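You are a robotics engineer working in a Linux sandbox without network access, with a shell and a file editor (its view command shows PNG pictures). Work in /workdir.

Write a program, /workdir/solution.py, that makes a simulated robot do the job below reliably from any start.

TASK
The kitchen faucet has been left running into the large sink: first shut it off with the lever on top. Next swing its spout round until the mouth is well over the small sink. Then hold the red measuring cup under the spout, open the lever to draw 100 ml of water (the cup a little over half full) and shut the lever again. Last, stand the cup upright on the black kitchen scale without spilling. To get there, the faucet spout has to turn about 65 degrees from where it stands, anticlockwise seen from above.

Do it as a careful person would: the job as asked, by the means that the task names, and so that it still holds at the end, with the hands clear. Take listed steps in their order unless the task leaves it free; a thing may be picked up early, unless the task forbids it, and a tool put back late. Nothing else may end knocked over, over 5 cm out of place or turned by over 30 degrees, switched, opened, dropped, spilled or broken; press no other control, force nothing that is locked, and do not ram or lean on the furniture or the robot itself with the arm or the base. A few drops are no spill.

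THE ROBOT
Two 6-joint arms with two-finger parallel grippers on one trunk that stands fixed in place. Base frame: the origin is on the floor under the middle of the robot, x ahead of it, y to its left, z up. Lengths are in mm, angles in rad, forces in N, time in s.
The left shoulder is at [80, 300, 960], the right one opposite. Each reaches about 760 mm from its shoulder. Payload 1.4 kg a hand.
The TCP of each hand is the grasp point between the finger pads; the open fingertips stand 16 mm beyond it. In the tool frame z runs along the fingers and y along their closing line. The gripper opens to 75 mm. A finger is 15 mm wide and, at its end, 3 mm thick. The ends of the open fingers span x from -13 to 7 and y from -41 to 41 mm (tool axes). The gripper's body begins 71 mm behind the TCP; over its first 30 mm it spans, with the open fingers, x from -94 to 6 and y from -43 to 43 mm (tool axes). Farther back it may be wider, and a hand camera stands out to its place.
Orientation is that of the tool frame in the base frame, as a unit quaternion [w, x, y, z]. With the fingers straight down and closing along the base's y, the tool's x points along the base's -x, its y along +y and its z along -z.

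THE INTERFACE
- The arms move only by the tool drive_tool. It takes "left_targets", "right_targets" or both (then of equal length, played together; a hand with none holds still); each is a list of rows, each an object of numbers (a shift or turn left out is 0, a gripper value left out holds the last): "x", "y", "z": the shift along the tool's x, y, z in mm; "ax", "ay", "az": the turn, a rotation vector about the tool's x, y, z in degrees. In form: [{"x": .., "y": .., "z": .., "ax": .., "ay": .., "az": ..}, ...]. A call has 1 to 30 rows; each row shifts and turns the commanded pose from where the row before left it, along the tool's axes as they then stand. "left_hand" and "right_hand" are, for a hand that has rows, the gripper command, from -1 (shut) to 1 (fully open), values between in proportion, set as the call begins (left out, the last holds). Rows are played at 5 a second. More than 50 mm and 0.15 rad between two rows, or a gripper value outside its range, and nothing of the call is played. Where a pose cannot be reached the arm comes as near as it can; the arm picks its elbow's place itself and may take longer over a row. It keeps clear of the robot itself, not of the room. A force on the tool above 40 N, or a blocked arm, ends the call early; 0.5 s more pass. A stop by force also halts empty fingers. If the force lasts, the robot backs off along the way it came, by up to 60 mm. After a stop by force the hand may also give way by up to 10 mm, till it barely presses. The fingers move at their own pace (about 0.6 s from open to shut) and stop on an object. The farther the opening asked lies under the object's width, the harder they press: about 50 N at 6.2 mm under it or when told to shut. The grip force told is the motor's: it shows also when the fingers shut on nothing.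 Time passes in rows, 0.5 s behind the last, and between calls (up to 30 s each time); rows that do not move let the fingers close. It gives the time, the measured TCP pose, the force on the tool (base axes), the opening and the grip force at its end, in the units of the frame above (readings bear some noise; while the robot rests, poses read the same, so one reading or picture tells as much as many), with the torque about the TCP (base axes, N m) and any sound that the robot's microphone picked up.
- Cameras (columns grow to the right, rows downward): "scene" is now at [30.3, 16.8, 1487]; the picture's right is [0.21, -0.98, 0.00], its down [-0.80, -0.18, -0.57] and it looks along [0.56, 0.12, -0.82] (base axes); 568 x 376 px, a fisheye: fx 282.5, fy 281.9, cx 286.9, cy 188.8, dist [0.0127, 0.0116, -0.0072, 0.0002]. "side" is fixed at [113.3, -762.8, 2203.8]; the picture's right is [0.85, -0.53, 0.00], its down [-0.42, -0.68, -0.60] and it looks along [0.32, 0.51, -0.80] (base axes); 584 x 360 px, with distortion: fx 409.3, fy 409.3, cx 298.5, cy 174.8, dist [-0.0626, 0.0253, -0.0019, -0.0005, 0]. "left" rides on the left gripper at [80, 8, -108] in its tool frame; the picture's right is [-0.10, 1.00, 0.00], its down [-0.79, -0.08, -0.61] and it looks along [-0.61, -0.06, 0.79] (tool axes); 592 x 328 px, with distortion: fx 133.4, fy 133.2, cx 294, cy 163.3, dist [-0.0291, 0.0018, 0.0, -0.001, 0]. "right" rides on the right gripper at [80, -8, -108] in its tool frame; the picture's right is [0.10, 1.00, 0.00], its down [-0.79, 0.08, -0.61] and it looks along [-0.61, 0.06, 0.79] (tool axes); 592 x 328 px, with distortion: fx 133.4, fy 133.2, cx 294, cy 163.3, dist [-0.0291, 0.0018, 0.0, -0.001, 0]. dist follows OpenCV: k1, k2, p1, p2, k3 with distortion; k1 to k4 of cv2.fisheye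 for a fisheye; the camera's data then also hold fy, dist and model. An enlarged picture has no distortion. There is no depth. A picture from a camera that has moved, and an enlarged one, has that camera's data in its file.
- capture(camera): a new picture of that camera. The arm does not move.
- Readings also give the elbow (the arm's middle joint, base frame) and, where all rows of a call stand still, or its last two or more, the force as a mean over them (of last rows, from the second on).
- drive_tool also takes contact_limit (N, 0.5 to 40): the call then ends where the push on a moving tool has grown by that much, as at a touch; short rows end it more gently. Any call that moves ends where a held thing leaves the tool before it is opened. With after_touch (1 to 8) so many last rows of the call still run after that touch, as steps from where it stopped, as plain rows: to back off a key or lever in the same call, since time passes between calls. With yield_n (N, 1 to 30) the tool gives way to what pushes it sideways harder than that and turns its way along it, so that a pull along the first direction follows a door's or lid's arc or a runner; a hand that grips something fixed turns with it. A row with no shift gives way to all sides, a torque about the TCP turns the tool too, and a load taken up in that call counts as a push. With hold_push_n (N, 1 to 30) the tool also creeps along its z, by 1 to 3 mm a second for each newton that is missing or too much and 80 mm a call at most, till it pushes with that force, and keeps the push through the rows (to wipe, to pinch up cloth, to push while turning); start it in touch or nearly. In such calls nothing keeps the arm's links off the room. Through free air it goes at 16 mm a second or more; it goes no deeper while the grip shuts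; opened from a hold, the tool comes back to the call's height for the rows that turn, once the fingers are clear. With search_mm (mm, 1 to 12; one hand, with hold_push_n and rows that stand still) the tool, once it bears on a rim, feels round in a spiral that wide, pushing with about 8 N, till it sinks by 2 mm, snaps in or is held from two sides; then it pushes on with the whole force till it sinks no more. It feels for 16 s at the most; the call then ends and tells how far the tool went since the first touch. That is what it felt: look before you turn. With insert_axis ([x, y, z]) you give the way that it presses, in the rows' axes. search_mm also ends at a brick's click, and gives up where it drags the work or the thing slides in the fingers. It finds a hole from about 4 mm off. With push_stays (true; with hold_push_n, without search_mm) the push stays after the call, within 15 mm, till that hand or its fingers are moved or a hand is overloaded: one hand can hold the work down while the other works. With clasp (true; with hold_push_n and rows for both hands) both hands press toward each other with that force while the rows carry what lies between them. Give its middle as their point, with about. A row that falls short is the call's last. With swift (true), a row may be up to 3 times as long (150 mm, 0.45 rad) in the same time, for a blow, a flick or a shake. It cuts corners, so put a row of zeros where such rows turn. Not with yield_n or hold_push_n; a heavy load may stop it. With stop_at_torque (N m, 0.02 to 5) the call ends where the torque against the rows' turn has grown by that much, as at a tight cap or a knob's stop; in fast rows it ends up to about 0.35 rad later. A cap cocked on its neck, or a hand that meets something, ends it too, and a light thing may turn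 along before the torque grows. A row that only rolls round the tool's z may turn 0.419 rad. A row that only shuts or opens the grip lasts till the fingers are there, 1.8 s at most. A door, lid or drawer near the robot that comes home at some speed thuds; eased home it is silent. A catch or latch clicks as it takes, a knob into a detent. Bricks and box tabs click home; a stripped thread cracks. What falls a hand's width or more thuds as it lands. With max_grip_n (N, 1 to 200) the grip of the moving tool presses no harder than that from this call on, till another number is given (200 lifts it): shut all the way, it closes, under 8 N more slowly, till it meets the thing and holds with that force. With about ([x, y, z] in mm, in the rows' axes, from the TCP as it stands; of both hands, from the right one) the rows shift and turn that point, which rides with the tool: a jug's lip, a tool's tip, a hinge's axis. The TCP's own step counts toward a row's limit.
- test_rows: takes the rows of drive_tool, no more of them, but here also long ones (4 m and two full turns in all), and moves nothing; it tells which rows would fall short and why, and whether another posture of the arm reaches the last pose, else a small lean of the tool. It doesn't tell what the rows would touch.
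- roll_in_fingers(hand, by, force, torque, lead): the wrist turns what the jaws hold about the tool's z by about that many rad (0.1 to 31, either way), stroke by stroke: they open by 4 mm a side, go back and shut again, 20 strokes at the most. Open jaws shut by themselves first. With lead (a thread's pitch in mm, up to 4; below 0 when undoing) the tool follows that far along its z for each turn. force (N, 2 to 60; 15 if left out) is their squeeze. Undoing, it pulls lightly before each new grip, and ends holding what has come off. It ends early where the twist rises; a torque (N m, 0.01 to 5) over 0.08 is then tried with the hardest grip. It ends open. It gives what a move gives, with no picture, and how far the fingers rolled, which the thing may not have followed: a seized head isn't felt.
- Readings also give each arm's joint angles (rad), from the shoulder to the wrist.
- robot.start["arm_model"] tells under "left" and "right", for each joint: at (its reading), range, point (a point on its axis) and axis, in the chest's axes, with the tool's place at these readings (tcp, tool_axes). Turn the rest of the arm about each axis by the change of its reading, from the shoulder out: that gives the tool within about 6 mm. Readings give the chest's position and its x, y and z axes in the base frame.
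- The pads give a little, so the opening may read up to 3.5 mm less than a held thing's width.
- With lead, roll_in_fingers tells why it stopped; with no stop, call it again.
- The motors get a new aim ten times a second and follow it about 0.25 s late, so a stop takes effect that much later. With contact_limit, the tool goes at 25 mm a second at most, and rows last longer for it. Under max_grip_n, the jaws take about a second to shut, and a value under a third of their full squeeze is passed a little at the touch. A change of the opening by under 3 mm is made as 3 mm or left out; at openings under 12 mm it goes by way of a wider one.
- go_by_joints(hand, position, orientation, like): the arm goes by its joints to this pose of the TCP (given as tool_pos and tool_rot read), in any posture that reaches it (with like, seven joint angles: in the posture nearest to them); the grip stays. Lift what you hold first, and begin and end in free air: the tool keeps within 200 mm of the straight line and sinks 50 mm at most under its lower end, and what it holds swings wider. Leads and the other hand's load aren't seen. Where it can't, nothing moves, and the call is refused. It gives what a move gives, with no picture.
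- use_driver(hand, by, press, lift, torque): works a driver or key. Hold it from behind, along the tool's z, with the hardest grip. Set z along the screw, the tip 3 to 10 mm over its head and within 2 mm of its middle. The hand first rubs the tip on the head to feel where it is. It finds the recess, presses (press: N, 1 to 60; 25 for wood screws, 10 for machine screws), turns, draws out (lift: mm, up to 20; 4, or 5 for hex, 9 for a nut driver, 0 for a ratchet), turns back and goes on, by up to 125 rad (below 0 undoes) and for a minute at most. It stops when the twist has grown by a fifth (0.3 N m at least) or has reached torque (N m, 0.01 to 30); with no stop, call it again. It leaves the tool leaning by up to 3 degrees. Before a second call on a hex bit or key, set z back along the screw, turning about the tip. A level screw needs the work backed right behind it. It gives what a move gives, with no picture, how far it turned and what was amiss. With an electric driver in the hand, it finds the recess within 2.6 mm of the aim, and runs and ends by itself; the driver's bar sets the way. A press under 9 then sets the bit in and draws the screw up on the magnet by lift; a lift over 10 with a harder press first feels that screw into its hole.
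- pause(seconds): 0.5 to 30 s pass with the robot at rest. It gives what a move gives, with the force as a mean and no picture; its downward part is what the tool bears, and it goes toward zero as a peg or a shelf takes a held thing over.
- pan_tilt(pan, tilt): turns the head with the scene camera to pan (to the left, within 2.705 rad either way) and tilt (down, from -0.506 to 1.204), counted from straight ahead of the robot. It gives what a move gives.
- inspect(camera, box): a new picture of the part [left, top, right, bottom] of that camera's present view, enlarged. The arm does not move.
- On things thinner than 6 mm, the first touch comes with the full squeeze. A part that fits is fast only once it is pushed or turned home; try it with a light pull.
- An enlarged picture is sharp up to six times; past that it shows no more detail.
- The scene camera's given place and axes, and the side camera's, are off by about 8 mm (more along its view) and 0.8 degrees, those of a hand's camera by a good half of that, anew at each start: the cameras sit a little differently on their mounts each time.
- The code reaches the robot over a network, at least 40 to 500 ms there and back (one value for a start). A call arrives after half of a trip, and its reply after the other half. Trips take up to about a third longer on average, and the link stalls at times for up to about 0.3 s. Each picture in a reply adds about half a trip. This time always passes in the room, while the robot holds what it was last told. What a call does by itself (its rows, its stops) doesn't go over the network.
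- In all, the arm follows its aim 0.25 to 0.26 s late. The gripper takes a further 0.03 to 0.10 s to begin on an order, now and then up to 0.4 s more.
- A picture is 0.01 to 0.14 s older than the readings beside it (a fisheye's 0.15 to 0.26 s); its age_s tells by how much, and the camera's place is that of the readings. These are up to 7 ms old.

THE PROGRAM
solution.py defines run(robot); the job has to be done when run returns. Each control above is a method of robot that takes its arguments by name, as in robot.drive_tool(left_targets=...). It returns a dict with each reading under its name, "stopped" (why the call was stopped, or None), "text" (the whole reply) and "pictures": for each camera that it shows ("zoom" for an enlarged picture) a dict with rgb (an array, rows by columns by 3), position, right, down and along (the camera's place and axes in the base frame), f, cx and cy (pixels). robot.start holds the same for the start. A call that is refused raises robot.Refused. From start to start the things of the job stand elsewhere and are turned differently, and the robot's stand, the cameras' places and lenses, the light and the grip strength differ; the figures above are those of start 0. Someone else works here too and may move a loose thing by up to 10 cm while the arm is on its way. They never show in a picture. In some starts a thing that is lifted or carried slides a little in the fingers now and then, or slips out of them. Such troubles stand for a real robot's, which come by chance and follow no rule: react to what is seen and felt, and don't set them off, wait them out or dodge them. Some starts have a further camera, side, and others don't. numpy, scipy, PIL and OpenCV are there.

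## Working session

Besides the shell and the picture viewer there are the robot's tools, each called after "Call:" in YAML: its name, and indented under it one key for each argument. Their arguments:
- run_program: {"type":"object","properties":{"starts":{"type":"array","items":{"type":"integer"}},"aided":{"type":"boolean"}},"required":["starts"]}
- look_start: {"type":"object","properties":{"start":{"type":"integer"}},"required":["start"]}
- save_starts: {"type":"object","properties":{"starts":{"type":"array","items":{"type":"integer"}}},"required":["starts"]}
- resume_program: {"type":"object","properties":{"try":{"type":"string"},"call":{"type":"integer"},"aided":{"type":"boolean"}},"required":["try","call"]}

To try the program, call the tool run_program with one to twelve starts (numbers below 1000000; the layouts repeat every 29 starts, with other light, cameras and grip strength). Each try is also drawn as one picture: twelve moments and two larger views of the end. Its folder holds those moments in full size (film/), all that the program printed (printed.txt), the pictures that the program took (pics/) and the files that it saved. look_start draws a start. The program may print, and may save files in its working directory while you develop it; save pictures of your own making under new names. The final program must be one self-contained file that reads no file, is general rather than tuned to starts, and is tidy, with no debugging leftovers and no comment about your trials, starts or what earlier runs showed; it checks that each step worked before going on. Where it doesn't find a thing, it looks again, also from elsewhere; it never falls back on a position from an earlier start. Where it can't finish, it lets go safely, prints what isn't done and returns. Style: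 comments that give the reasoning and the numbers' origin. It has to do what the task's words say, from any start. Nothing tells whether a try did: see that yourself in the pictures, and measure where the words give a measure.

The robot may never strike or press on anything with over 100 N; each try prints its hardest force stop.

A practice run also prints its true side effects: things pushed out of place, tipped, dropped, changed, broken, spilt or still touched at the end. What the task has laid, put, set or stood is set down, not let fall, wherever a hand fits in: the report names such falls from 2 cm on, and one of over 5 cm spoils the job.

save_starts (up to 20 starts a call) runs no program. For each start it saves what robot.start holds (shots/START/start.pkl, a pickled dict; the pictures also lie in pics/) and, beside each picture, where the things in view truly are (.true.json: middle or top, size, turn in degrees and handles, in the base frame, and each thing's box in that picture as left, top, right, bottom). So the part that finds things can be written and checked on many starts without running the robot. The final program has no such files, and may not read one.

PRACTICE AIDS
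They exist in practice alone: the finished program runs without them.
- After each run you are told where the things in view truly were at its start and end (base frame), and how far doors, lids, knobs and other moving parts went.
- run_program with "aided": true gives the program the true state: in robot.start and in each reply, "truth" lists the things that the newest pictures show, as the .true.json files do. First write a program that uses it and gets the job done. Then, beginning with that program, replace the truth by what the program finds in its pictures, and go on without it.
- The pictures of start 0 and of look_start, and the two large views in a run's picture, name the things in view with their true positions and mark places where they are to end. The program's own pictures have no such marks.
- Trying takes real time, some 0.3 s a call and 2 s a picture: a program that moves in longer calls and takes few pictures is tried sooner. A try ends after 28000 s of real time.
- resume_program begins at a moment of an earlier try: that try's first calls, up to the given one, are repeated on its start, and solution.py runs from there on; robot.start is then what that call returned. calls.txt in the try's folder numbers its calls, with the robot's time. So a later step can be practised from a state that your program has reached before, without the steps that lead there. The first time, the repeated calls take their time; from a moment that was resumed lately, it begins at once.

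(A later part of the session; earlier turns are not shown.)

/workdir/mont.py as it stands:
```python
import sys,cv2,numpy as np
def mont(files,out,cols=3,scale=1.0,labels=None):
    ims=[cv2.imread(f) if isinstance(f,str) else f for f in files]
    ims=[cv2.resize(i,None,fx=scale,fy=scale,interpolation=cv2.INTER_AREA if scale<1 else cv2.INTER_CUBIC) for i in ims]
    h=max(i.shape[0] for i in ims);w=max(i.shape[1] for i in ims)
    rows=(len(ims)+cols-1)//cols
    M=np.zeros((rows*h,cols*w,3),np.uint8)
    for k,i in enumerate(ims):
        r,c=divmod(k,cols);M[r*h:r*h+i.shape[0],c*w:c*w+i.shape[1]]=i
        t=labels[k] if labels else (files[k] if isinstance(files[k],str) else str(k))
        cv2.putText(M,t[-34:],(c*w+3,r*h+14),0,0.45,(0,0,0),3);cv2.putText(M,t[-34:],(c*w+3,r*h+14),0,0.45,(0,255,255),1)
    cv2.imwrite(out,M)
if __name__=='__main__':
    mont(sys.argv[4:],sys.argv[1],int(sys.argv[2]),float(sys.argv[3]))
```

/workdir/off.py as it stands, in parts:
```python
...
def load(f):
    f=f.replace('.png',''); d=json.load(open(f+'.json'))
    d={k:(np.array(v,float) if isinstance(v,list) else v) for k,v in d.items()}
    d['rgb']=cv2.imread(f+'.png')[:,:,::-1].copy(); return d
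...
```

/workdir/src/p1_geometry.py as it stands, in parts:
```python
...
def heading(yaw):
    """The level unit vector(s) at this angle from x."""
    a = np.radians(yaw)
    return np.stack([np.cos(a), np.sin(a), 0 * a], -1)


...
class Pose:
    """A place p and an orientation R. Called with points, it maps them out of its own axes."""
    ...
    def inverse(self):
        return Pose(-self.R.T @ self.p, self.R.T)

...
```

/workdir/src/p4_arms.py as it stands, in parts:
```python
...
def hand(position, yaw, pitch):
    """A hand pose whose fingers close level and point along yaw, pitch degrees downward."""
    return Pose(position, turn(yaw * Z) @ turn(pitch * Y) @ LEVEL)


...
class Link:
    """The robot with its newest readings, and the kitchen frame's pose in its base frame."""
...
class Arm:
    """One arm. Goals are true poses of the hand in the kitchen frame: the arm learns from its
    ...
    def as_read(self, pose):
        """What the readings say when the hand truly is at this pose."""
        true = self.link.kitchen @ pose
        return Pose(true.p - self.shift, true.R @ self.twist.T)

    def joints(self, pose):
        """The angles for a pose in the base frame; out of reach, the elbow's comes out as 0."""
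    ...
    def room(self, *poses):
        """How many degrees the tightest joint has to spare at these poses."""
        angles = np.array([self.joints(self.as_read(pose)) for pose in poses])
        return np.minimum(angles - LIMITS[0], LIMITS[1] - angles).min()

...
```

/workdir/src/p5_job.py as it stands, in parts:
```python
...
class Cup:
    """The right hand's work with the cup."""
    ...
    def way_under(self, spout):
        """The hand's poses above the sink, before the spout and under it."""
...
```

```bash
cd /workdir && cat src/p4_arms.py
```

```text
# ---------------------------------------------------------------------------- arms and head

LEVEL = np.array([[0, 0, 1.0], [0, 1, 0], [-1, 0, 0]])    # fingers along x, the camera below them


def hand(position, yaw, pitch):
    """A hand pose whose fingers close level and point along yaw, pitch degrees downward."""
    return Pose(position, turn(yaw * Z) @ turn(pitch * Y) @ LEVEL)


# The arm as robot.start["arm_model"] gives it. The six angles used here are the shoulder's swing,
# the upper arm's rise, the elbow's bend from straight, and the wrist's pitch, yaw and roll.
UPPER_ARM, FOREARM, WRIST = 264, 252.2, 73.8
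WRIST_TO_TCP = np.array([43.4, 0, 166.6])
LIMITS = np.array([[-120, -26, 6, -72, -86, -115], [120, 175, 159, 100, 86, 115]])
# Friction holds each joint back by about this much from its command (readings in free moves).
# The figures are kept low, because too much lead makes a joint hunt.
FRICTION = np.array([0.2, 0.42, 0.4, 0.3, 0.15, 0.25])


class Bump(Trouble):
    """A move was stopped by a force."""


class Link:
    """The robot with its newest readings, and the kitchen frame's pose in its base frame."""

    def __init__(self, robot):
        self.robot, self.state, self.kitchen = robot, dict(robot.start), Pose()

    def call(self, control, **arguments):
        reply = getattr(self.robot, control)(**arguments)
        self.state.update(reply)
        return reply

    def capture(self, camera):
        return self.call("capture", camera=camera)["pictures"][camera]

    def enlarge(self, camera, view, pixel, half):
        """A view of the part of the camera's present view round a pixel, kept inside it."""
        half = np.minimum(np.ceil(half), view.size // 2 - 1)
        middle = np.clip(np.rint(pixel), half, view.size - half)
        box = [int(k) for k in (*(middle - half), *(middle + half))]
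        picture = self.call("inspect", camera=camera, box=box)["pictures"]["zoom"]
        return View(picture, view.pose)


class Head:
    def __init__(self, link):
        self.link, self.aim = link, None
        self.error = Pose()    # the camera's true pose in the axes of its reported one

    def face(self, pan, tilt):
        if self.aim is None or np.abs(self.aim - [pan, tilt]).max() > 0.25:
            self.aim = np.array([pan, np.clip(tilt, 0.3, 1.1)])
            self.link.call("pan_tilt", pan=float(self.aim[0]), tilt=float(self.aim[1]))
            self.link.call("pause", seconds=0.5)    # its pictures are up to 0.26 s old

    def look(self, point, radius):
        """A located, enlarged view of what lies within radius of a point."""
        way = self.link.kitchen(point) - [20, 0, 1490]    # from about where the camera sits
        self.face(np.arctan2(way[1], way[0]), np.arctan2(-way[2], np.hypot(*way[:2])))
        picture = self.link.capture("scene")
        reported = self.link.kitchen.inverse() @ camera_pose(picture)
        wide = View(picture, reported @ self.error)
        close = self.link.enlarge("scene", wide, wide.project(point),
                                  np.full(2, radius * wide.scale(point)))
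        if locate([wide, close], 2.5):
            self.error = reported.inverse() @ wide.pose
        return close


class Arm:
    """One arm. Goals are true poses of the hand in the kitchen frame: the arm learns from its
    camera how far its readings are off, and leads each joint by its friction."""

    def __init__(self, link, side):
        self.link, self.side = link, side
        self.base = np.array([60, 300 if side == "left" else -300, 960])
        self.command = self.reading()
        self.mount = self.command.inverse() @ camera_pose(link.state["pictures"][side])
        self.shift, self.twist = np.zeros(3), np.eye(3)    # from the readings to the truth
        self.ways = np.zeros(6)     # which way each joint went last, from -1 to 1
        self.droop = np.zeros(6)    # the further lead that the load has been found to need

    def reading(self):
        w, x, y, z = self.link.state[self.side + "_tool_rot"]
        return Pose(self.link.state[self.side + "_tool_pos"],
                    Rotation.from_quat([x, y, z, w]).as_matrix())

    def opening(self):
        return self.link.state[self.side + "_grip_width"]

    def pose(self):
        """Where the hand truly is."""
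        read = self.reading()
        return self.link.kitchen.inverse() @ Pose(read.p + self.shift, read.R @ self.twist)

    def as_read(self, pose):
        """What the readings say when the hand truly is at this pose."""
        true = self.link.kitchen @ pose
        return Pose(true.p - self.shift, true.R @ self.twist.T)

    def joints(self, pose):
        """The angles for a pose in the base frame; out of reach, the elbow's comes out as 0."""
        wrist = pose(-WRIST_TO_TCP) - self.base
        swing = bearing(wrist)
        pitch, yaw, roll = Rotation.from_matrix(turn(-swing * Z) @ pose.R @ LEVEL.T).as_euler(
            "YZX", degrees=True)
        out, up = [np.hypot(*wrist[:2]) - 20, wrist[2]] - WRIST * heading(-pitch)[:2]
        bend = np.degrees(np.arccos(np.clip(
            (out ** 2 + up ** 2 - UPPER_ARM ** 2 - FOREARM ** 2) / (2 * UPPER_ARM * FOREARM), -1, 1)))
        rise = bearing([out, up]) + bearing(UPPER_ARM * X + FOREARM * heading(bend))
        return np.array([swing, rise, bend, pitch + rise - bend, yaw, roll])

    def forward(self, angles):
        swing, rise, bend, nod, yaw, roll = angles
        pitch = nod - rise + bend
        out, up, _ = (20 * X + UPPER_ARM * heading(rise) + FOREARM * heading(rise - bend)
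                      + WRIST * heading(-pitch))
        R = turn(swing * Z) @ turn(pitch * Y) @ turn(yaw * Z) @ turn(roll * X) @ LEVEL
        return Pose(self.base + out * heading(swing) + up * Z + R @ WRIST_TO_TCP, R)

    def room(self, *poses):
        """How many degrees the tightest joint has to spare at these poses."""
        angles = np.array([self.joints(self.as_read(pose)) for pose in poses])
        return np.minimum(angles - LIMITS[0], LIMITS[1] - angles).min()

    def straight(self, point):
        """The yaw at which the arm points straight at a point, and reaches farthest."""
        return bearing(point - self.link.kitchen.inverse()(self.base))

    def waiting_pose(self, yaw=0, aside=0):
        """High up and to the side, where the arm hides little from the head."""
        side = np.sign(self.base[1])
        return self.link.kitchen.inverse() @ hand([330, side * 470 + aside, 1180], side * 25 + yaw, 25)

    def play(self, commands, grip=None, **options):
        """Send commanded poses in the base frame, five a second."""
        poses = [self.command]
        for command in commands:
            mm, degrees = poses[-1].distance(command)
            count = int(max(mm / 49, degrees / 8.4)) + 1    # a row's limits: 50 mm, 0.15 rad
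            poses += [poses[-1].towards(command, (k + 1) / count) for k in range(count)]
        if grip is not None:
            options[self.side + "_hand"] = grip
        for first in range(0, len(poses) - 1, 30):
            part = poses[first:first + 31]
            steps = [a.inverse() @ b for a, b in zip(part, part[1:])]
            rows = [dict(zip(("x", "y", "z", "ax", "ay", "az"), map(float, (*s.p, *turn_of(s.R)))))
                    for s in steps]
            reply = self.link.call("drive_tool", **{self.side + "_targets": rows}, **options)
            self.command = part[-1]
            if reply["stopped"] or any("out of reach" in key for key in reply):
                self.command = self.reading()
                if reply["stopped"]:
                    raise Bump(f"the {self.side} arm was stopped: {reply['stopped']}")
                return

    def led(self, angles):
        """The command that brings the joints to these angles."""
        return self.forward(np.clip(angles + self.droop + self.ways * FRICTION, *LIMITS))

    def follow(self, path, grip=None, touching=False):
        """Go along joint angles. Unless the hand touches something, what is missing at the end is
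        the soft joints' sag, and is added to later commands."""
        commands, before = [], self.joints(self.reading())
        for angles in path:
            step = angles - before
            self.ways += np.minimum(np.abs(step) / 0.25, 1) * (np.sign(step) - self.ways)
            commands.append(self.led(angles))
            before = angles
        self.play(commands, grip)
        if not touching:
            missing = np.clip(before, *LIMITS) - self.joints(self.reading())
            self.droop = np.clip(self.droop + 0.7 * np.clip(missing, -1.5, 1.5), -4, 4)

    def move(self, *goals, pace=40, by_joints=False, **options):
        """Go through the goals, easing in and out, at up to pace mm a row; a degree counts 5 mm.
        The way is straight, or with by_joints straight in the joint angles."""
        poses = [self.reading()] + [self.as_read(goal) for goal in goals]
        lengths = [np.max(np.multiply(a.distance(b), [1, 5])) + 1e-6 for a, b in zip(poses, poses[1:])]
        marks = np.r_[0, np.cumsum(lengths)]
        speeds = np.ones(int(marks[-1] / pace) + 2)
        speeds[[0, -1]] = 0.4
        path = []
        for mark in np.cumsum(speeds) / speeds.sum() * marks[-1]:
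            k = min(np.searchsorted(marks, mark), len(goals)) - 1
            a, b, share = poses[k], poses[k + 1], (mark - marks[k]) / lengths[k]
            path.append((1 - share) * self.joints(a) + share * self.joints(b) if by_joints
                        else self.joints(a.towards(b, share)))
        self.follow(path, **options)

    def settle(self, goal, within=1.5):
        """Nudge the hand till its readings put it at the goal."""
        for _ in range(3):
            if self.pose().distance(goal)[0] < within:
                return
            self.follow([self.joints(self.as_read(goal))])

    def grip(self, value, **options):
        self.play([self.command] * 4, value, **options)

    def view(self, point, half):
        """The hand camera's view, enlarged round a point; point and pose are in tool axes."""
        wide = View(self.link.capture(self.side), self.mount)
        return self.link.enlarge(self.side, wide, wide.project(point), half)

    def sight(self, point=None, radius=0):
        """Learn where the hand truly is. Gives the located views, the whole one and one enlarged
        (round a point, else the upper middle, where the tiles are), or raises Trouble."""
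        for _ in range(2):
            wide = View(self.link.capture(self.side), self.pose() @ self.mount)
            pixel, half = wide.size * [0.5, 0.25], wide.size / 4
            if point is not None:
                pixel, half = wide.project(point), radius * wide.scale(point) * np.array([1.8, 1])
            views = [wide, self.link.enlarge(self.side, wide, pixel, half)]
            if locate(views, 7):
                read, true = self.reading(), self.link.kitchen @ wide.pose @ self.mount.inverse()
                self.shift, self.twist = true.p - read.p, read.R.T @ true.R
                return views
        raise Trouble(f"the {self.side} camera finds no tiles to tell where the hand is")

    def place(self, goal, within=2.5, pace=25):
        """Move to a goal and correct by sight till the hand is there. Gives the last views."""
        self.move(goal, pace=pace)
        for _ in range(3):
            self.settle(goal, 0.6 * within)
            views = self.sight()
            if self.pose().distance(goal)[0] < within:
                break
        return views

    def calibrate(self):
        """Correct the camera's place on the hand, which is given some 5 mm off, by where the open
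        fingertips show. Tells whether they were found."""
        close = self.view(FINGERTIPS.mean(0), [72, 40])
        tips = find_fingertips(close)
        if tips is None:
            return False

        def misses(shift):
            off = (close.project(FINGERTIPS, self.mount.moved(shift)) - tips).ravel()
            return np.r_[off / close.scale(FINGERTIPS[0]) / 0.3, shift / 4]

        fit = least_squares(misses, np.zeros(3))
        self.calib = fit.x, fit.cost
        if fit.cost > 15:
            return False
        self.mount = self.mount.moved(fit.x)
        return True
```

```bash
cd /workdir && cat src/p5_job.py; cat devwrap.py; cat off.py; cat lg.sh
```

```text
# ---------------------------------------------------------------------------------- the faucet

class Faucet:
    """The left hand's work: the lever and the spout."""

    # The hand waits above the faucet. It goes down to the lever in the lever's own plane, because
    # its camera hangs as low as the spout.
    LOOKOUT, ABOVE = hand([-220, 115, 285], -30, 8), hand([-170, 0, 290], 0, 0)
    HALF_OPEN = 0.3    # 49 mm between the fingers
    SHUT = 1.5         # the lever counts as shut below this; water starts at about 4 degrees

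    def __init__(self, arm, head):
        self.arm, self.head = arm, head
        self.grip = None     # while the lever is held: its angle and the hand's pose at the pinch
        self.down = False    # whether the hand is down at the lever
        self.lead = {1: 0.0, -1: 0.0}    # how far the aim has to lead the lever, up and down
        self.opened_to = 6.5             # about 18 ml a second
        self.spout = None

    def see_lever(self):
        for aside in (0, -25, -45):
            self.arm.move(self.LOOKOUT.moved(aside * Y), by_joints=True)
            self.arm.sight()
            angle = find_lever(self.arm.sight(lever_point(10, 25), 55)[1])
            if angle is not None:
                return angle
        raise Trouble("the lever isn't found")

    def pinch(self, angle):
        """Take the rod by its sides, 10 mm from the tip. Tells whether it is held."""
        # The fingers point a little upward, which keeps the wrist low and in reach.
        goal = hand(lever_point(angle, 10), 0, -12 + 0.4 * angle)
        self.arm.move(self.ABOVE, by_joints=True, grip=self.HALF_OPEN)
        self.arm.sight()
        self.down = True
        self.arm.place(goal.moved(-45 * X), within=6)
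        self.arm.place(goal, within=2.5)
        self.arm.grip(-1)
        if 10 < self.arm.opening() < 22:    # the rod is 15 mm thick there
            self.arm.sight()
            self.grip = angle, self.arm.pose()
        return self.grip is not None

    def angle(self):
        """The held lever's angle, from how far the hand has gone round its pivot."""
        then, now = ((pose.p - LEVER_PIVOT)[[2, 0]] for pose in (self.grip[1], self.arm.pose()))
        return self.grip[0] + bearing(now) - bearing(then)

    def joints_for(self, angle, way):
        """The joint angles that drive the held lever to an angle, going up (1) or down (-1)."""
        lead = way * self.lead[way]
        change, pose = angle + lead - self.grip[0], self.grip[1]
        # Part of the lead is upright: along x the nearly stretched arm would press too hard.
        position = LEVER_PIVOT + turn(change * Y) @ (pose.p - LEVER_PIVOT) + 1.5 * lead * Z
        return self.arm.joints(self.arm.as_read(Pose(position, turn(0.4 * change * Y) @ pose.R)))

    def drive(self, angles, way):
        self.arm.follow([self.joints_for(a, way) for a in angles], touching=True)

    def turn_to(self, target):
        """Turn the held lever, leading it more until it gets there or meets its stop."""
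        angle = self.angle()
        way = 1 if target > angle + 1 else -1
        self.drive(np.linspace(angle, target, int(abs(target - angle) / 3) + 2)[1:], way)
        for _ in range(9):
            self.arm.sight()
            before, angle = angle, self.angle()
            short = way * (target - angle)
            stopped = way < 0 and angle < 1 and abs(angle - before) < 0.15
            if short < 0.4 or stopped or self.lead[way] > 16:
                break
            self.lead[way] += np.clip(short, 1.5 if way < 0 else 0, 4)
            self.drive([target], way)
        return angle

    def let_go(self):
        """Shut the lever if it is held, and take the hand away from it."""
        if self.grip:
            self.turn_to(-0.5)
            self.arm.ways[:] = 0    # with no lead left, the hand doesn't jump as it opens
            self.arm.play([self.arm.led(self.arm.joints(self.arm.reading()))])
        if self.down:
            self.arm.grip(self.HALF_OPEN)
            self.grip = None
            self.arm.move(self.arm.pose().moved(-50 * X), self.ABOVE, pace=30)
            self.down = False

    def shut_off(self):
        for _ in range(4):
            self.let_go()
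            angle = self.see_lever()
            if angle < self.SHUT:
                return
            self.pinch(angle)
        raise Trouble("the lever doesn't stay shut")

    def take_hold(self):
        """Pinch the shut lever and learn, short of where water starts, how hard it opens."""
        for _ in range(3):
            self.let_go()
            if self.pinch(self.see_lever()):
                self.lead[1] += 2.5 - self.turn_to(2.5)
                self.turn_to(-0.5)
                return
        raise Trouble("the lever can't be gripped")

    def draw(self, rows):
        """Open the lever for so many rows and shut it, in one call: the network can't stretch it."""
        middle = self.opened_to / 2
        up = [self.joints_for(a, 1) for a in [middle] + [self.opened_to] * rows]
        self.arm.follow(up + [self.joints_for(a, -1) for a in (middle, -1)], touching=True)
        if self.angle() > 2 and self.turn_to(-0.5) > 2:
            raise Trouble("the lever doesn't shut")

    def see_spout(self):
        for radius in (330, 450):
            self.spout = find_spout(self.head.look(np.array([-150, -50, 130]), radius))
            if self.spout is not None:
                return self.spout
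            self.arm.move(self.arm.waiting_pose(), by_joints=True)
        raise Trouble("the spout isn't found")

    def swing_spout(self):
        """Bring the spout to point at the small basin's middle."""
        target = bearing(-SMALL_BASIN) + 1.5
        for _ in range(4):
            if self.see_spout() > target - 4:
                return
            self.push_spout(self.spout, target)
        raise Trouble("the spout doesn't stay over the small sink")

    def push_spout(self, start, target):
        """Push the spout's tube round with the side of the shut fingers."""
        arm = self.arm

        def beside(angle):
            point = spout_point(angle, 195, 150)
            return hand(point, min(-10, arm.straight(point) + 8), 25)

        def above(angle):
            return hand(spout_point(angle, 200, 235), -10, 8)

        # The tube's radius and the fingertips keep the TCP 12 degrees behind the spout.
        first, last = start - 21, target - 12
        arm.move(self.LOOKOUT, above(first), by_joints=True, grip=-1)
        arm.sight()
        arm.place(beside(first), within=6)
        aim = max(last - 5, first)
        arm.move(*[beside(a) for a in np.linspace(first, aim, 8)[1:]], pace=18, touching=True)
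        for _ in range(5):
            arm.sight()
            short = last - bearing(-arm.pose().p)
            if short < 1:
                break
            aim += min(short, 8)
            arm.move(beside(aim), pace=10, touching=True)
        reached = bearing(-arm.pose().p)
        arm.move(beside(reached - 10), above(reached - 14), pace=30)
        arm.move(self.LOOKOUT, by_joints=True)


# ------------------------------------------------------------------------------------- the cup

class Lost(Trouble):
    """The cup is no longer well in the hand."""


class Cup:
    """The right hand's work with the cup."""

    # The cup is taken from the side, 56 mm above its foot. With the fingers pointing 26 degrees
    # down, the camera under the hand stays 17 mm above the counter.
    GRIP_HEIGHT, GRIP_PITCH = 56, 26
    CARRY_HEIGHT = 95    # of the cup's foot: above the other things on the counter

    def __init__(self, arm, head):
        self.arm, self.head = arm, head
        self.held = None        # while the cup is held: its pose in tool axes
        self.bias = Pose()      # from the outline's fit in the hand camera to that pose
        self.unloaded = None    # the arm's droop without the cup
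        self.scale, self.clutter = None, np.zeros((0, 3))

    def survey(self):
        """Look over the counter, note where the scale and other things are, and give the view."""
        view = self.head.look(np.array([-200, -650, 0]), 480)
        self.scale, self.clutter = find_scale(view) or self.scale, find_clutter(view)
        return view

    def search(self):
        """Find the standing cup, from the head; the arm moves aside in case it hides the cup."""
        for yaw, aside in ((0, 0), (-35, -130), (40, 260)):
            self.arm.move(self.arm.waiting_pose(yaw, aside), by_joints=True, grip=1)
            view = self.survey()
            cup = self.standing(view)
            if cup:
                return cup
        raise Trouble("the red cup isn't found standing on the counter")

    def on_scale(self, point, margin):
        return self.scale and (np.abs(self.scale.inverse()(point)[:2]) < SCALE_SIZE[:2] / 2 - margin).all()

    def standing(self, view):
        """The cup's pose if the view shows it standing on the scale or on the counter."""
        cup = find_cup(view, SCALE_SIZE[2])
        if cup and self.on_scale(cup.p, 10):
            return cup
        return find_cup(view)

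    def approach(self, foot, yaw):
        """The hand's poses on the way to a cup at foot: above and before it, before it, round it."""
        return [hand(foot + (self.GRIP_HEIGHT + up) * Z - back * heading(yaw), yaw, self.GRIP_PITCH)
                for back, up in ((115, 80), (70, 8), (0, 0))]

    def choose_yaw(self, foot):
        """From which way the hand goes to a cup at foot: in reach, clear of other things, and
        otherwise straight from the shoulder."""
        straight = self.arm.straight(foot)
        slab = np.zeros((0, 3))
        if self.scale and foot[2] < SCALE_SIZE[2] / 2:
            slab = self.scale(grid(np.r_[-1:1.1:0.1], np.r_[-1:1.1:0.1], [0]) * SCALE_SIZE / 2)

        def cost(yaw):
            def overlap(points, ahead, behind, half_width):
                x, y, _ = ((points - foot) @ turn(yaw * Z)).T
                gap = np.maximum(np.maximum(x - ahead, -behind - x), np.abs(y) - half_width)
                return np.max(20 - gap, initial=0)

            # The hand is 110 mm wide; only its camera, 130 mm behind the TCP, is as low as the scale.
            touch = overlap(self.clutter, 16, 260, 55) + overlap(slab, -115, 220, 22)
            return abs(yaw - straight) + 4 * touch + 30 * max(0, 6 - self.arm.room(*self.approach(foot, yaw)))

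        return min(straight + np.r_[-60:61:5], key=cost)

    def reach_for(self, cup):
        """Bring the open fingers round the cup, looking at it on the way. Gives its pose and the
        hand's yaw, or None where the cup has been moved or is lost from sight."""
        yaw = self.choose_yaw(cup.p)
        self.arm.move(self.approach(cup.p, yaw)[0], by_joints=True, grip=1)
        for stage, leeway in ((1, 30), (2, 15), (2, 8), (2, 5), (2, 5)):
            seen = self.standing(self.arm.sight()[0])
            if not seen or cup.distance(seen)[0] > leeway:
                break
            cup, goal = seen, self.approach(seen.p, yaw)[stage]
            if stage == 2 and self.arm.pose().distance(goal)[0] < 3.5:
                return cup, yaw
            self.arm.move(goal, pace=20)
            self.arm.settle(goal, 2)
        self.back_off(cup.p, yaw)
        return None

    def back_off(self, foot, yaw):
        far, near, _ = self.approach(foot, yaw)
        now = self.arm.pose()
        self.arm.move(*([near, far] if now.p[2] < near.p[2] + 30 else [far]), pace=20, grip=1)

    def pick_up(self):
        for _ in range(5):
            found = self.reach_for(self.search())
            if not found:
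                continue
            cup, yaw = found
            self.unloaded = self.arm.droop.copy()
            self.arm.grip(-1, max_grip_n=20)    # thin plastic; 20 N carry it full
            if 54 < self.arm.opening() < 69:    # it is 61 to 64 mm wide there
                break
            self.arm.grip(1)
            self.back_off(cup.p, yaw)
        else:
            raise Trouble("the cup can't be gripped")
        # As it still stands, the cup is known to be upright: that corrects later looks at it.
        wide = self.arm.sight()[0]
        self.held = self.arm.pose().inverse() @ (self.standing(wide) or cup)
        self.bias = self.see_held().inverse() @ self.held
        self.arm.move(self.carrying(cup.p + 45 * Z, yaw),
                      self.carrying([*cup.p[:2], self.CARRY_HEIGHT] - 55 * heading(yaw), yaw), pace=25)
        self.check()

    def see_held(self):
        view = self.arm.view(self.held(35 * Z), [150, 83])
        blobs = red_blobs(view)
        if self.arm.opening() > 45 and blobs:
            cup, misfit = fit_cup(view, blobs[0], self.held, (15, 15, 15, 15, 15, 15))
            self.see_last = misfit
            return cup
        self.held = None
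        raise Lost("the cup has slipped out of the hand")

    def check(self):
        """See that the cup is still held, and how it now sits in the fingers."""
        self.held = self.see_held() @ self.bias

    def carrying(self, foot, yaw):
        """The hand's pose that holds the cup upright with its foot at a point."""
        R = hand(foot, yaw, self.GRIP_PITCH).R
        R = Rotation.align_vectors([Z], [R @ self.held.R[:, 2]])[0].as_matrix() @ R
        return Pose(foot - R @ self.held.p, R)

    def way_under(self, spout):
        """The hand's poses above the sink, before the spout and under it."""
        nozzle = spout_point(spout, NOZZLE_RADIUS, 0)
        yaw = self.arm.straight(nozzle)
        # A flatter hand reaches farther and keeps the gripper's body from the spout; the cup then
        # leans 12 degrees or more, which half a cup bears. Its mouth is held 83 mm under the nozzle.
        for pitch, short in ((14, 0), (12, 3), (10, 6), (8, 10), (6, 14)):
            R = hand(nozzle, yaw, pitch).R
            under = Pose(nozzle + 25 * Z - short * heading(yaw) - R @ self.held(CUP_HEIGHT * Z), R)
            if self.arm.room(under) > 8:
                break
        return (self.carrying(nozzle - 130 * heading(yaw) + 75 * Z, yaw),
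                under.moved(25 * Z - 60 * heading(yaw)), under)

    def hold_under(self, spout):
        above = self.way_under(spout)[0]
        self.arm.move(above, pace=35)
        self.check()
        self.arm.sight()
        self.arm.move(*self.way_under(spout)[1:], pace=25)
        self.check()
        self.arm.place(self.way_under(spout)[2], within=6)

    def leave(self, spout):
        self.arm.move(*self.way_under(spout)[1::-1], pace=25)
        self.check()

    def measure(self):
        """Hold the cup where the head sees into it past the fingers; gives the water in ml."""
        foot = self.arm.link.kitchen.inverse()([310, -100, 975])
        self.arm.move(self.carrying(foot, 100), pace=35)
        self.check()
        self.arm.sight()
        cup = self.arm.pose() @ self.held
        view = self.head.look(cup(40 * Z), 65)
        cup, misfit = fit_cup(view, np.concatenate(red_blobs(view)), cup, (20, 20, 20, 0.5, 0.5, 0))
        return volume(find_level(view, cup))

    def set_down(self, foot, yaw):
        """Lower the cup till it stands, let go and draw the hand back."""
        arm = self.arm
        arm.move(self.carrying(foot + 45 * Z, yaw), pace=25)
        self.check()
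        arm.place(self.carrying(foot + 12 * Z, yaw), within=4, pace=15)
        self.check()
        # Without the lead for its weight, and aimed 6 mm too low, the cup bears with about 1 N.
        arm.droop = self.unloaded
        arm.move(self.carrying(foot - 6 * Z, yaw), pace=5, touching=True)
        arm.sight()
        self.gap = (arm.pose() @ self.held).p - foot
        arm.grip(1)
        self.held = None
        self.back_off(foot, yaw)

    def put_on_scale(self, spout):
        arm = self.arm
        arm.move(self.way_under(spout)[0], pace=35)    # there the arm doesn't hide the scale
        self.check()
        self.survey()
        for _ in range(4):
            pan = self.scale(PAN)
            yaw = self.choose_yaw(pan)
            arm.move(self.carrying([*pan[:2], self.CARRY_HEIGHT] - 110 * heading(yaw), yaw), pace=35)
            self.check()
            self.scale = find_scale(arm.sight()[0]) or self.scale
            if np.linalg.norm(self.scale(PAN) - pan) < 15:
                break
        self.set_down(self.scale(PAN), yaw)
        arm.move(arm.waiting_pose(), by_joints=True)
        self.head.look(pan + [-30, 0, 20], 130)


# ------------------------------------------------------------------------------------- the job

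def get_ready(link, head, arms):
    """Raise the arms, find the kitchen and calibrate the hand cameras."""
    for arm in arms:
        # Hanging fingers are lifted above the counter before they swing forward.
        start = arm.pose()
        if start.p[2] < COUNTER_HEIGHT + 70:
            arm.move(start.moved((COUNTER_HEIGHT + 80 - start.p[2]) * Z))
        arm.move(arm.waiting_pose(), by_joints=True, grip=1)
    for pan in (0, 0.45, -0.45, 0.9, -0.9):
        head.face(pan, 0.75)
        kitchen = find_kitchen(link.capture("scene"))
        if kitchen:
            break
    else:
        raise Trouble("the sink isn't found")
    link.kitchen = kitchen
    for arm in arms:
        for yaw in (25, 45, -20):
            if arm.calibrate():
                break
            arm.move(arm.waiting_pose(yaw), by_joints=True)


def fill(faucet, cup):
    water, per_row = 0, None
    for _ in range(8):
        cup.hold_under(faucet.spout)
        if not faucet.grip:
            faucet.take_hold()
        missing = 100 - water
        rows = 13 if per_row is None else max(1, round(0.95 * missing / per_row - 0.5))
        faucet.draw(rows)
        faucet.arm.link.call("pause", seconds=2)
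        cup.leave(faucet.spout)
        before, water = water, cup.measure()
        print(f"the cup holds {water:.0f} ml", rows)
        if water > 95:
            break
        per_row = (water - before) / (rows + 0.5)
    faucet.shut_off()


def run(robot):
    link = Link(robot)
    head, left, right = Head(link), Arm(link, "left"), Arm(link, "right")
    faucet, cup = Faucet(left, head), Cup(right, head)
    get_ready(link, head, (left, right))
    faucet.shut_off()
    faucet.swing_spout()
    cup.pick_up()
    fill(faucet, cup)
    cup.put_on_scale(faucet.spout)


# ======================= development logging (not part of the final program) =======================
np.set_printoptions(precision=1,suppress=True,linewidth=220)
import pickle as _pk
_T={}; _L=[None]; _N=[0]; _SAVE=[]
def _t(): return '%5.1f'%_L[0].state['clock']
def _ypr(R):
    y,p,r=Rotation.from_matrix(R@LEVEL.T).as_euler('ZYX',degrees=True); return np.array([y,p,r])
def _wrap(cls,name,after):
    f=getattr(cls,name) if cls else globals()[name]
    def g(*a,**k):
        r=f(*a,**k); x=after(r,*a,**k); return r if x is None else x
    if cls: setattr(cls,name,g)
    else: globals()[name]=g; g.__dict__=f.__dict__
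def _note(r,link,control=None,**k):
    _L[0]=link; _N[0]+=1
    for t in r.get('truth',[]) or []:
        if not(t['name']=='measuring cup' and t.get('yaw')==0): _T[t['name']]=t
    if r.get('stopped') or any('out of reach' in x for x in r): print(_t(),'!!',r.get('stopped'),[x for x in r if 'out of' in x])
    if 'sound' in r: print(_t(),'sound',r['sound'])
_wrap(Link,'call',_note)
def _P(): return np.array(_T['faucet spout']['pivot']) if 'faucet spout' in _T else np.zeros(3)
def _tr(n,k='now'): return _T[n].get(k) if n in _T else None
def _cupt(): return (np.array(_T['measuring cup']['centre'])-_P(),_T['measuring cup'].get('tilt')) if 'measuring cup' in _T else None
def _sight(r,arm,*a):
    p=arm.pose()
    if VERB>2 or locate.last[1]<.82 or locate.last[0]<150: print(_t(),' sight',arm.side,p.p,_ypr(p.R),'shift',arm.shift,'hits %d %.2f'%locate.last[:2],'F',arm.link.state[arm.side+'_force'])
_wrap(Arm,'sight',_sight)
def _mv(r,arm,*g,**k):
    if VERB>2: print(_t(),' move',arm.side,g[-1].p,'err',arm.pose().p-g[-1].p,'lag',np.round(arm.joints(arm.command)-arm.joints(arm.reading()),2).tolist(),'room %.0f'%arm.room(g[-1]))
_wrap(Arm,'move',_mv)
_wrap(Arm,'settle',lambda r,arm,g,*a:print(_t(),' settle',arm.side,g.p,'err',arm.pose().p-g.p) if VERB>2 else None)
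_wrap(Arm,'calibrate',lambda r,arm:print(_t(),'calib',arm.side,r,getattr(arm,'calib',None)))
_wrap(Arm,'grip',lambda r,arm,v,**k:print(_t(),' grip',arm.side,v,arm.opening()) if VERB else None)
def _keep(tag,view,*extra): _SAVE.append((tag,view.rgb,view.pose.p,view.pose.R,view.f,view.centre,view.model,view.dist,extra)); _pk.dump(_SAVE,open('views.pkl','wb'))
def _lever(r,view):
    print(_t(),'lever seen',r,'true',_tr('faucet lever')); _keep('lever',view,_tr('faucet lever'))
    if r is None and AIDS: return _tr('faucet lever')
_wrap(None,'find_lever',_lever)
def _level(r,view,cup):
    print(_t(),'level',r,'%.2f'%find_level.last[1].max(),'cup',cup.p,'axis',cup.R[:,2]*57.3,'true',_cupt()); _keep('level',view,cup.p,cup.R)
_wrap(None,'find_level',_level)
_wrap(None,'find_spout',lambda r,v:print(_t(),'spout seen',r,'true',_tr('faucet spout'),'%.2f'%find_spout.last[0]))
_wrap(None,'find_cup',lambda r,v,z=0:None if z and not r else print(_t(),'cup seen',r and r.p,'%.2f'%getattr(find_cup,'last',-1),'true',_cupt()) if VERB else None)
def _sc(r,v):
    _keep('scale',v)
    if VERB: print(_t(),'scale seen',r and (r.p,round(bearing(r.R[:,0]))),'%.2f'%find_scale.last,'true',_tr('kitchen scale','centre') and _tr('kitchen scale','centre')-_P())
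_wrap(None,'find_scale',_sc)
def _chk(r,job):
    c=job.arm.pose()@job.held; n=hand([0,0,0],0,26).R
    if VERB: print(_t(),' held foot',n@job.held.p,'axis',(n@job.held.R[:,2]*57.3)[:2],'w',job.arm.opening(),'fit %.2f'%job.see_last,'centre',c(39*Z),'true',_cupt())
_wrap(Cup,'check',_chk)
_wrap(Cup,'choose_yaw',lambda r,c,foot:print(_t(),'yaw %.0f'%r,'straight %.0f'%bearing(c.arm.link.kitchen(foot)-c.arm.base),'clutter',len(c.clutter),c.clutter.mean(0) if len(c.clutter) else '') if VERB else None)
_wrap(Cup,'set_down',lambda r,c,*a:print(_t(),'set down gap',c.gap))
_wrap(Faucet,'angle',lambda r,tap:print(_t(),' lever by hand %.1f'%r,'true',_tr('faucet lever'),'F',tap.arm.link.state['left_force'],'lead %.1f %.1f'%(tap.lead[1],tap.lead[-1])) if VERB>1 else None)
_wrap(Faucet,'let_go',lambda r,tap:print(_t(),'leads %.1f %.1f'%(tap.lead[1],tap.lead[-1])) if tap.lead[-1] else None)
_run=run
def run(robot):
    try: _run(robot)
    except Exception:
        import traceback; traceback.print_exc(file=__import__('sys').stdout)
    print('calls',_N[0],_t())
# offline helpers
import sys,glob,json,cv2,numpy as np,time,os
from mont import mont
exec(''.join(open(f).read() for f in sorted(glob.glob('/workdir/src/p*.py'))))
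np.set_printoptions(precision=1,suppress=True,linewidth=200)
def load(f):
    f=f.replace('.png',''); d=json.load(open(f+'.json'))
    d={k:(np.array(v,float) if isinstance(v,list) else v) for k,v in d.items()}
    d['rgb']=cv2.imread(f+'.png')[:,:,::-1].copy(); return d
def truth(s):
    T={}
    for f in glob.glob(f'/workdir/shots/{s%29}/pics/*.true.json'):
        for t in json.load(open(f))['things']:
            if t['name']=='measuring cup' and t['yaw']==0: T['green']=t; continue
            T[t['name']]=t
    return T
def Kof(s): return Pose(truth(s)['faucet spout']['pivot'])
def view(f,s):
    p=load(f); return View(p,Kof(s).inverse()@camera_pose(p))
def draw(v,pts,col=(0,255,0),im=None,r=1):
    im=v.rgb[:,:,::-1].copy() if im is None else im
    for u in v.project(pts)[v.sees(pts,0)]: cv2.circle(im,(int(u[0]*16),int(u[1]*16)),int(r*16),col,-1,cv2.LINE_AA,4)
    return im
def last(): return sorted(glob.glob('/workdir/runs/*'))[-1]
import pickle
def saved(run,tag):
    out=[]
    for t,rgb,p,R,f,c,model,dist,extra in pickle.load(open(f'{run}/views.pkl','rb')):
        if t==tag: out.append((View(dict(rgb=rgb,f=f[0],fy=f[1],cx=c[0],cy=c[1],model=model,dist=dist),Pose(p,R)),extra))
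    return out
#!/bin/bash
# lg.sh run [grep pattern]
sed 's/  */ /g; s/array//g; s/np.float64//g; s/\[ /[/g; s/ \]/]/g' runs/$1/printed.txt | grep -E "${2:-.}" | cut -c1-${3:-170}
```

```bash
cd /workdir && ls runs runs/014_start0 && ./lg.sh 014_start0 | tail -50
```

```text
runs:
003_start0
004_start1
005_start1
006_start2
006_start24
006_start53
006_start7
007_start0
008_start0
009_start0
010_start0
011_start15
011_start18
011_start27
011_start3
012_start4
012_start7
013_start3
014_start0
014_start15
014_start24

runs/014_start0:
calls.txt
film
film.png
pics
printed.txt
solution.py
views.pkl
 64.7 yaw 13 straight 12 clutter 82 [-2.1 -591.7 0.]
 68.4 move right [-374.8 -467.6 136.] err [1.8 0.4 0.6] lag [-0.03, -0.28, 0.21, -0.08, -0.04, -0.06] room 52
 68.4 sight right [-378.3 -462.9 133.8] [12.2 25.7 1.8] shift [-5.2 4.5 -2.8] hits 669 0.94 F [0.5, -1.0, 1.8]
 68.4 cup seen [-258.9 -442.4 0.] 0.79 true (([-263., -443., 39.]), 0)
 70.9 move right [-327.2 -457.8 64.] err [0.5 -1.7 0.2] lag [-0.37, -0.28, -0.17, -0.63, 0.58, -0.23] room 50
 70.9 settle right [-327.2 -457.8 64.] err [0.5 -1.7 0.2]
 70.9 sight right [-326.9 -457.9 64.] [12.6 26.3 -0.3] shift [-5.5 6. -3.] hits 459 0.87 F [-4.2, 0.3, -0.1]
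 70.9 cup seen [-257.2 -441.6 0.] 0.56 true (([-263., -443., 39.]), 0)
 73.4 move right [-257.2 -441.6 56.] err [1.1 -0.5 1.9] lag [-0.02, -0.29, -0.05, -0.12, 0.23, 0.3] room 67
 74.3 settle right [-257.2 -441.6 56.] err [1. 0.3 1.1]
 74.3 sight right [-255.4 -443.9 57.3] [12.6 25.7 -0.1] shift [-4.8 3.4 -2.8] hits 374 0.86 F [0.8, 0.0, 2.8]
 74.3 cup seen [-261.5 -441.8 0.] 0.61 true (([-263., -443., 39.]), 0)
 76.1 move right [-261.5 -441.8 56.] err [0.3 0.4 -3.4] lag [0.11, 1.04, 0.8, -0.4, -0.2, 0.49] room 66
 77.0 settle right [-261.5 -441.8 56.] err [-1.1 -0.3 -1.]
 77.0 sight right [-262.2 -442.4 54.6] [12.7 26. 0.4] shift [-4.4 3. -3.2] hits 398 0.88 F [-0.2, -0.6, -1.4]
 77.0 cup seen [-261. -442.1 0.] 0.63 true (([-263., -443., 39.]), 0)
 79.8 grip right -1 62.9
 79.8 sight right [-262.6 -442.5 54.4] [12.7 25.9 0.3] shift [-4.4 3.1 -3.4] hits 400 0.88 F [5.4, -0.1, 0.3]
 79.8 cup seen [-261.2 -442.6 0.] 0.74 true (([-263., -443., 39.]), 0)
 82.9 move right [-316.1 -454. 149.4] err [-0.2 0.7 -1.3] lag [-0.2, 0.95, 0.55, 0.11, 0.35, -0.04] room 68
 82.9 held foot [1.1 -0.7 -54.6] axis [0.9 0.6] w 62.9 fit 0.82 centre [-314.5 -453.1 132.4] true (([-318., -454., 133.]), 0)
 85.7 move right [-276.3 -231.5 129.6] err [-0.7 -1.6 1.5] lag [0.06, -0.43, -0.88, 0.51, 0.48, -0.23] room 55
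 85.7 held foot [0.7 -1.7 -54.5] axis [0.1 1.7] w 62.1 fit 0.88 centre [-275.8 -232.8 115.5] true (([-274., -236., 115.]), 1)
 85.7 sight right [-273.4 -235. 130.6] [32.9 25. 0.4] shift [-0.9 1.1 -3.9] hits 276 0.99 F [-7.1, -5.1, -3.3]
 89.4 !! stopped in row 9 (right hand): the force on the tool passed its limit at 40 N (the readings are from after the stop); the commanded pose is now the measured one 
Traceback (most recent call last):
 File "solution.py", line 1235, in run
 try: _run(robot)
 ~~~~^^^^^^^
 File "solution.py", line 1174, in run
 fill(faucet, cup)
 ~~~~^^^^^^^^^^^^^
 File "solution.py", line 1150, in fill
 cup.hold_under(faucet.spout)
 ~~~~~~~~~~~~~~^^^^^^^^^^^^^^
 File "solution.py", line 1069, in hold_under
 self.arm.move(*self.way_under(spout)[1:], pace=25)
 ~~~~~~~~~~~~~^^^^^^^^^^^^^^^^^^^^^^^^^^^^^^^^^^^^^
 File "solution.py", line 1188, in g
 r=f(*a,**k); x=after(r,*a,**k); return r if x is None else x
 File "solution.py", line 691, in move
 self.follow(path, **options)
 ~~~~~~~~~~~^^^^^^^^^^^^^^^^^
 File "solution.py", line 672, in follow
 self.play(commands, grip)
 ~~~~~~~~~^^^^^^^^^^^^^^^^
 File "solution.py", line 656, in play
 raise Bump(f"the {self.side} arm was stopped: {reply['stopped']}")
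<run_path>.Bump: the right arm was stopped: stopped in row 9 (right hand): the force on the tool passed its limit at 40 N (the readings are from after the stop); the comm
calls 99 89.4
```

View /workdir/runs/014_start0/film.png

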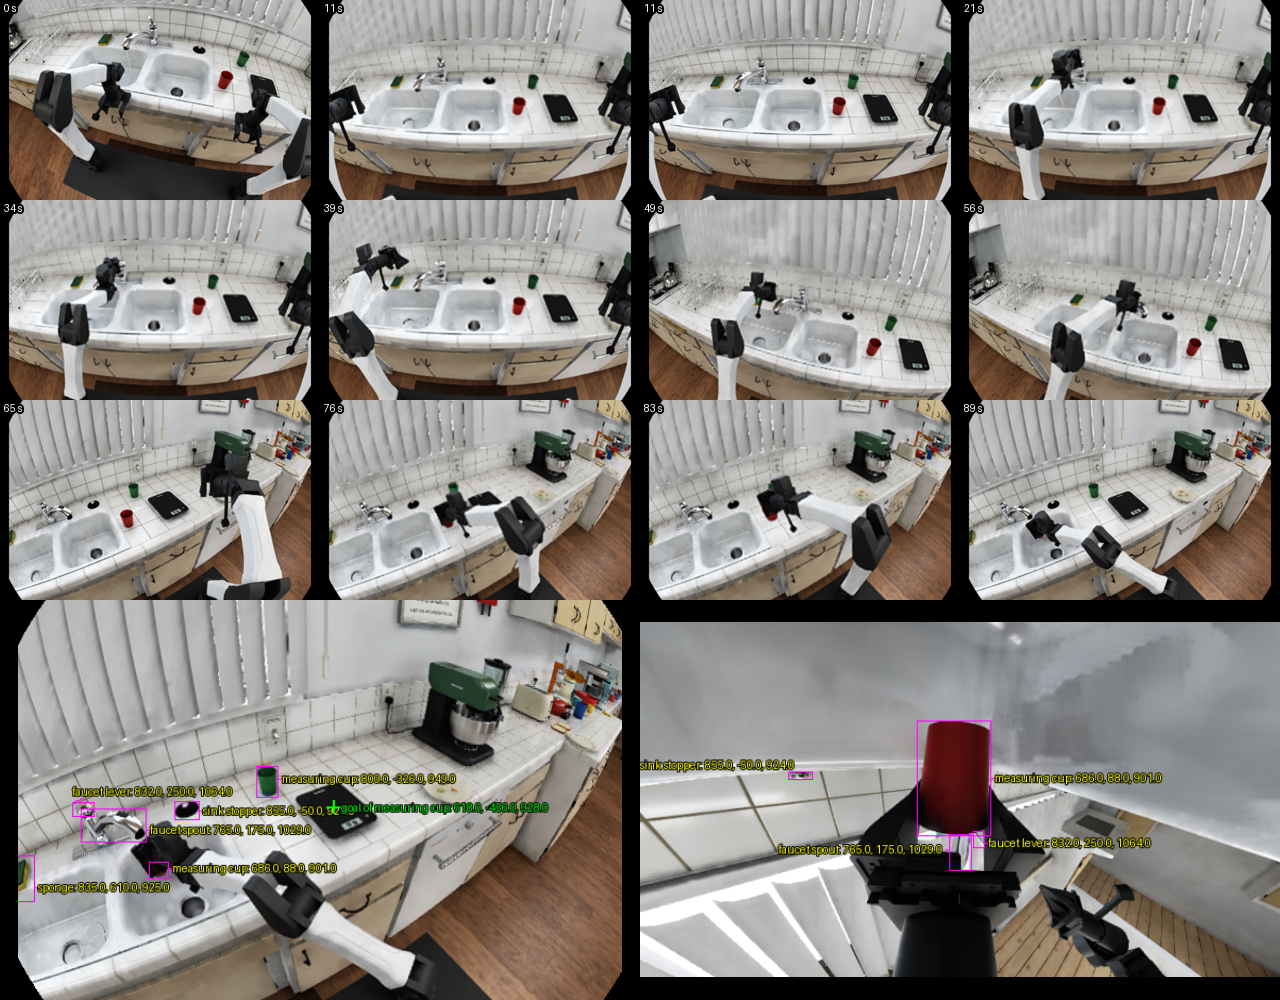

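```bash
cd /workdir && tail -8 runs/014_start0/calls.txt | cut -c1-400; ./lg.sh 014_start0 | head -60 | tail -12; cat > t9.py <<'E'
from off import *
st=pickle.load(open('shots/0/start.pkl','rb'))
class Rb: start=st
for P in [(845,250),(795,350),(795,250),(745,0)]:
    link=Link(Rb); link.kitchen=Pose([*P,910])
    arm=Arm(link,'right'); cup=Cup(arm,None)
    h=hand([0,0,56],0,26); cup.held=h.inverse()
    for g in cup.way_under(43.5):
        q=arm.joints(arm.as_read(g))
        el=arm.base+(20+264*np.cos(np.radians(q[1])))*heading(q[0])+264*np.sin(np.radians(q[1]))*Z
        print(P,g.p,q,'elbow',link.kitchen.inverse()(el),'room %.0f'%arm.room(g))
E
python3 t9.py
```

```text
92 83.1 s capture
93 83.3 s inspect
94 85.7 s drive_tool
95 85.8 s capture
96 86.1 s inspect
97 86.3 s capture
98 86.5 s inspect
99 89.4 s drive_tool
 64.7 cup seen [-262.6 -442.3 0.] 0.46 true (([-263., -443., 39.]), 0)
 64.7 yaw 13 straight 12 clutter 82 [-2.1 -591.7 0.]
 68.4 move right [-374.8 -467.6 136.] err [1.8 0.4 0.6] lag [-0.03, -0.28, 0.21, -0.08, -0.04, -0.06] room 52
 68.4 sight right [-378.3 -462.9 133.8] [12.2 25.7 1.8] shift [-5.2 4.5 -2.8] hits 669 0.94 F [0.5, -1.0, 1.8]
 68.4 cup seen [-258.9 -442.4 0.] 0.79 true (([-263., -443., 39.]), 0)
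 70.9 move right [-327.2 -457.8 64.] err [0.5 -1.7 0.2] lag [-0.37, -0.28, -0.17, -0.63, 0.58, -0.23] room 50
 70.9 settle right [-327.2 -457.8 64.] err [0.5 -1.7 0.2]
 70.9 sight right [-326.9 -457.9 64.] [12.6 26.3 -0.3] shift [-5.5 6. -3.] hits 459 0.87 F [-4.2, 0.3, -0.1]
 70.9 cup seen [-257.2 -441.6 0.] 0.56 true (([-263., -443., 39.]), 0)
 73.4 move right [-257.2 -441.6 56.] err [1.1 -0.5 1.9] lag [-0.02, -0.29, -0.05, -0.12, 0.23, 0.3] room 67
 74.3 settle right [-257.2 -441.6 56.] err [1. 0.3 1.1]
 74.3 sight right [-255.4 -443.9 57.3] [12.6 25.7 -0.1] shift [-4.8 3.4 -2.8] hits 374 0.86 F [0.8, 0.0, 2.8]
(845, 250) [-276.6 -227.9  131. ] [32.4 59.9 60.5 25.3 -0.   0. ] elbow [-656.1 -468.3  278.3] room 55
(845, 250) [-213.6 -187.9   28. ] [32.4 40.8 62.8 -8.   0.   0. ] elbow [-599.3 -432.4  222.5] room 57
(845, 250) [-162.9 -155.8    3. ] [32.4 21.6 31.7  3.9  0.   0. ] elbow [-560.8 -408.   147.3] room 26
(795, 350) [-265.1 -243.4  131. ] [40.9 54.8 52.5 28.2  0.   0. ] elbow [-604.7 -537.2  265.6] room 47
(795, 350) [-210.4 -196.    28.2] [40.9 36.9 57.2 -8.4  0.   0. ] elbow [-560.1 -498.7  208.3] room 51
(795, 350) [-165.  -156.7    3.2] [40.9 14.  18.2  7.8  0.   0. ] elbow [-526.2 -469.3  113.9] room 12
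(795, 250) [-273.9 -232.1  131. ] [34.6 69.6 74.7 21.   0.   0. ] elbow [-642.9 -486.5  297.5] room 69
(795, 250) [-212.4 -189.7   28. ] [ 34.6  49.5  78.5 -15.    0.    0. ] elbow [-577.3 -441.3  250.7] room 57
(795, 250) [-163.  -155.7    3. ] [34.6 34.2 56.3 -8.1  0.   0. ] elbow [-538.7 -414.7  198.3] room 50
(745, 0) [-292.2 -192.6  131. ] [ 15.3 103.2 110.4  18.8   0.    0. ] elbow [-723.6 -310.6  307.1] room 49
(745, 0) [-220.2 -172.9   28. ] [ 15.3  76.6 121.7 -31.1   0.    0. ] elbow [-606.8 -278.6  306.8] room 37
(745, 0) [-162.3 -157.1    3. ] [ 15.3  62.3 107.9 -31.7   0.    0. ] elbow [-547.2 -262.3  283.7] room 40
```

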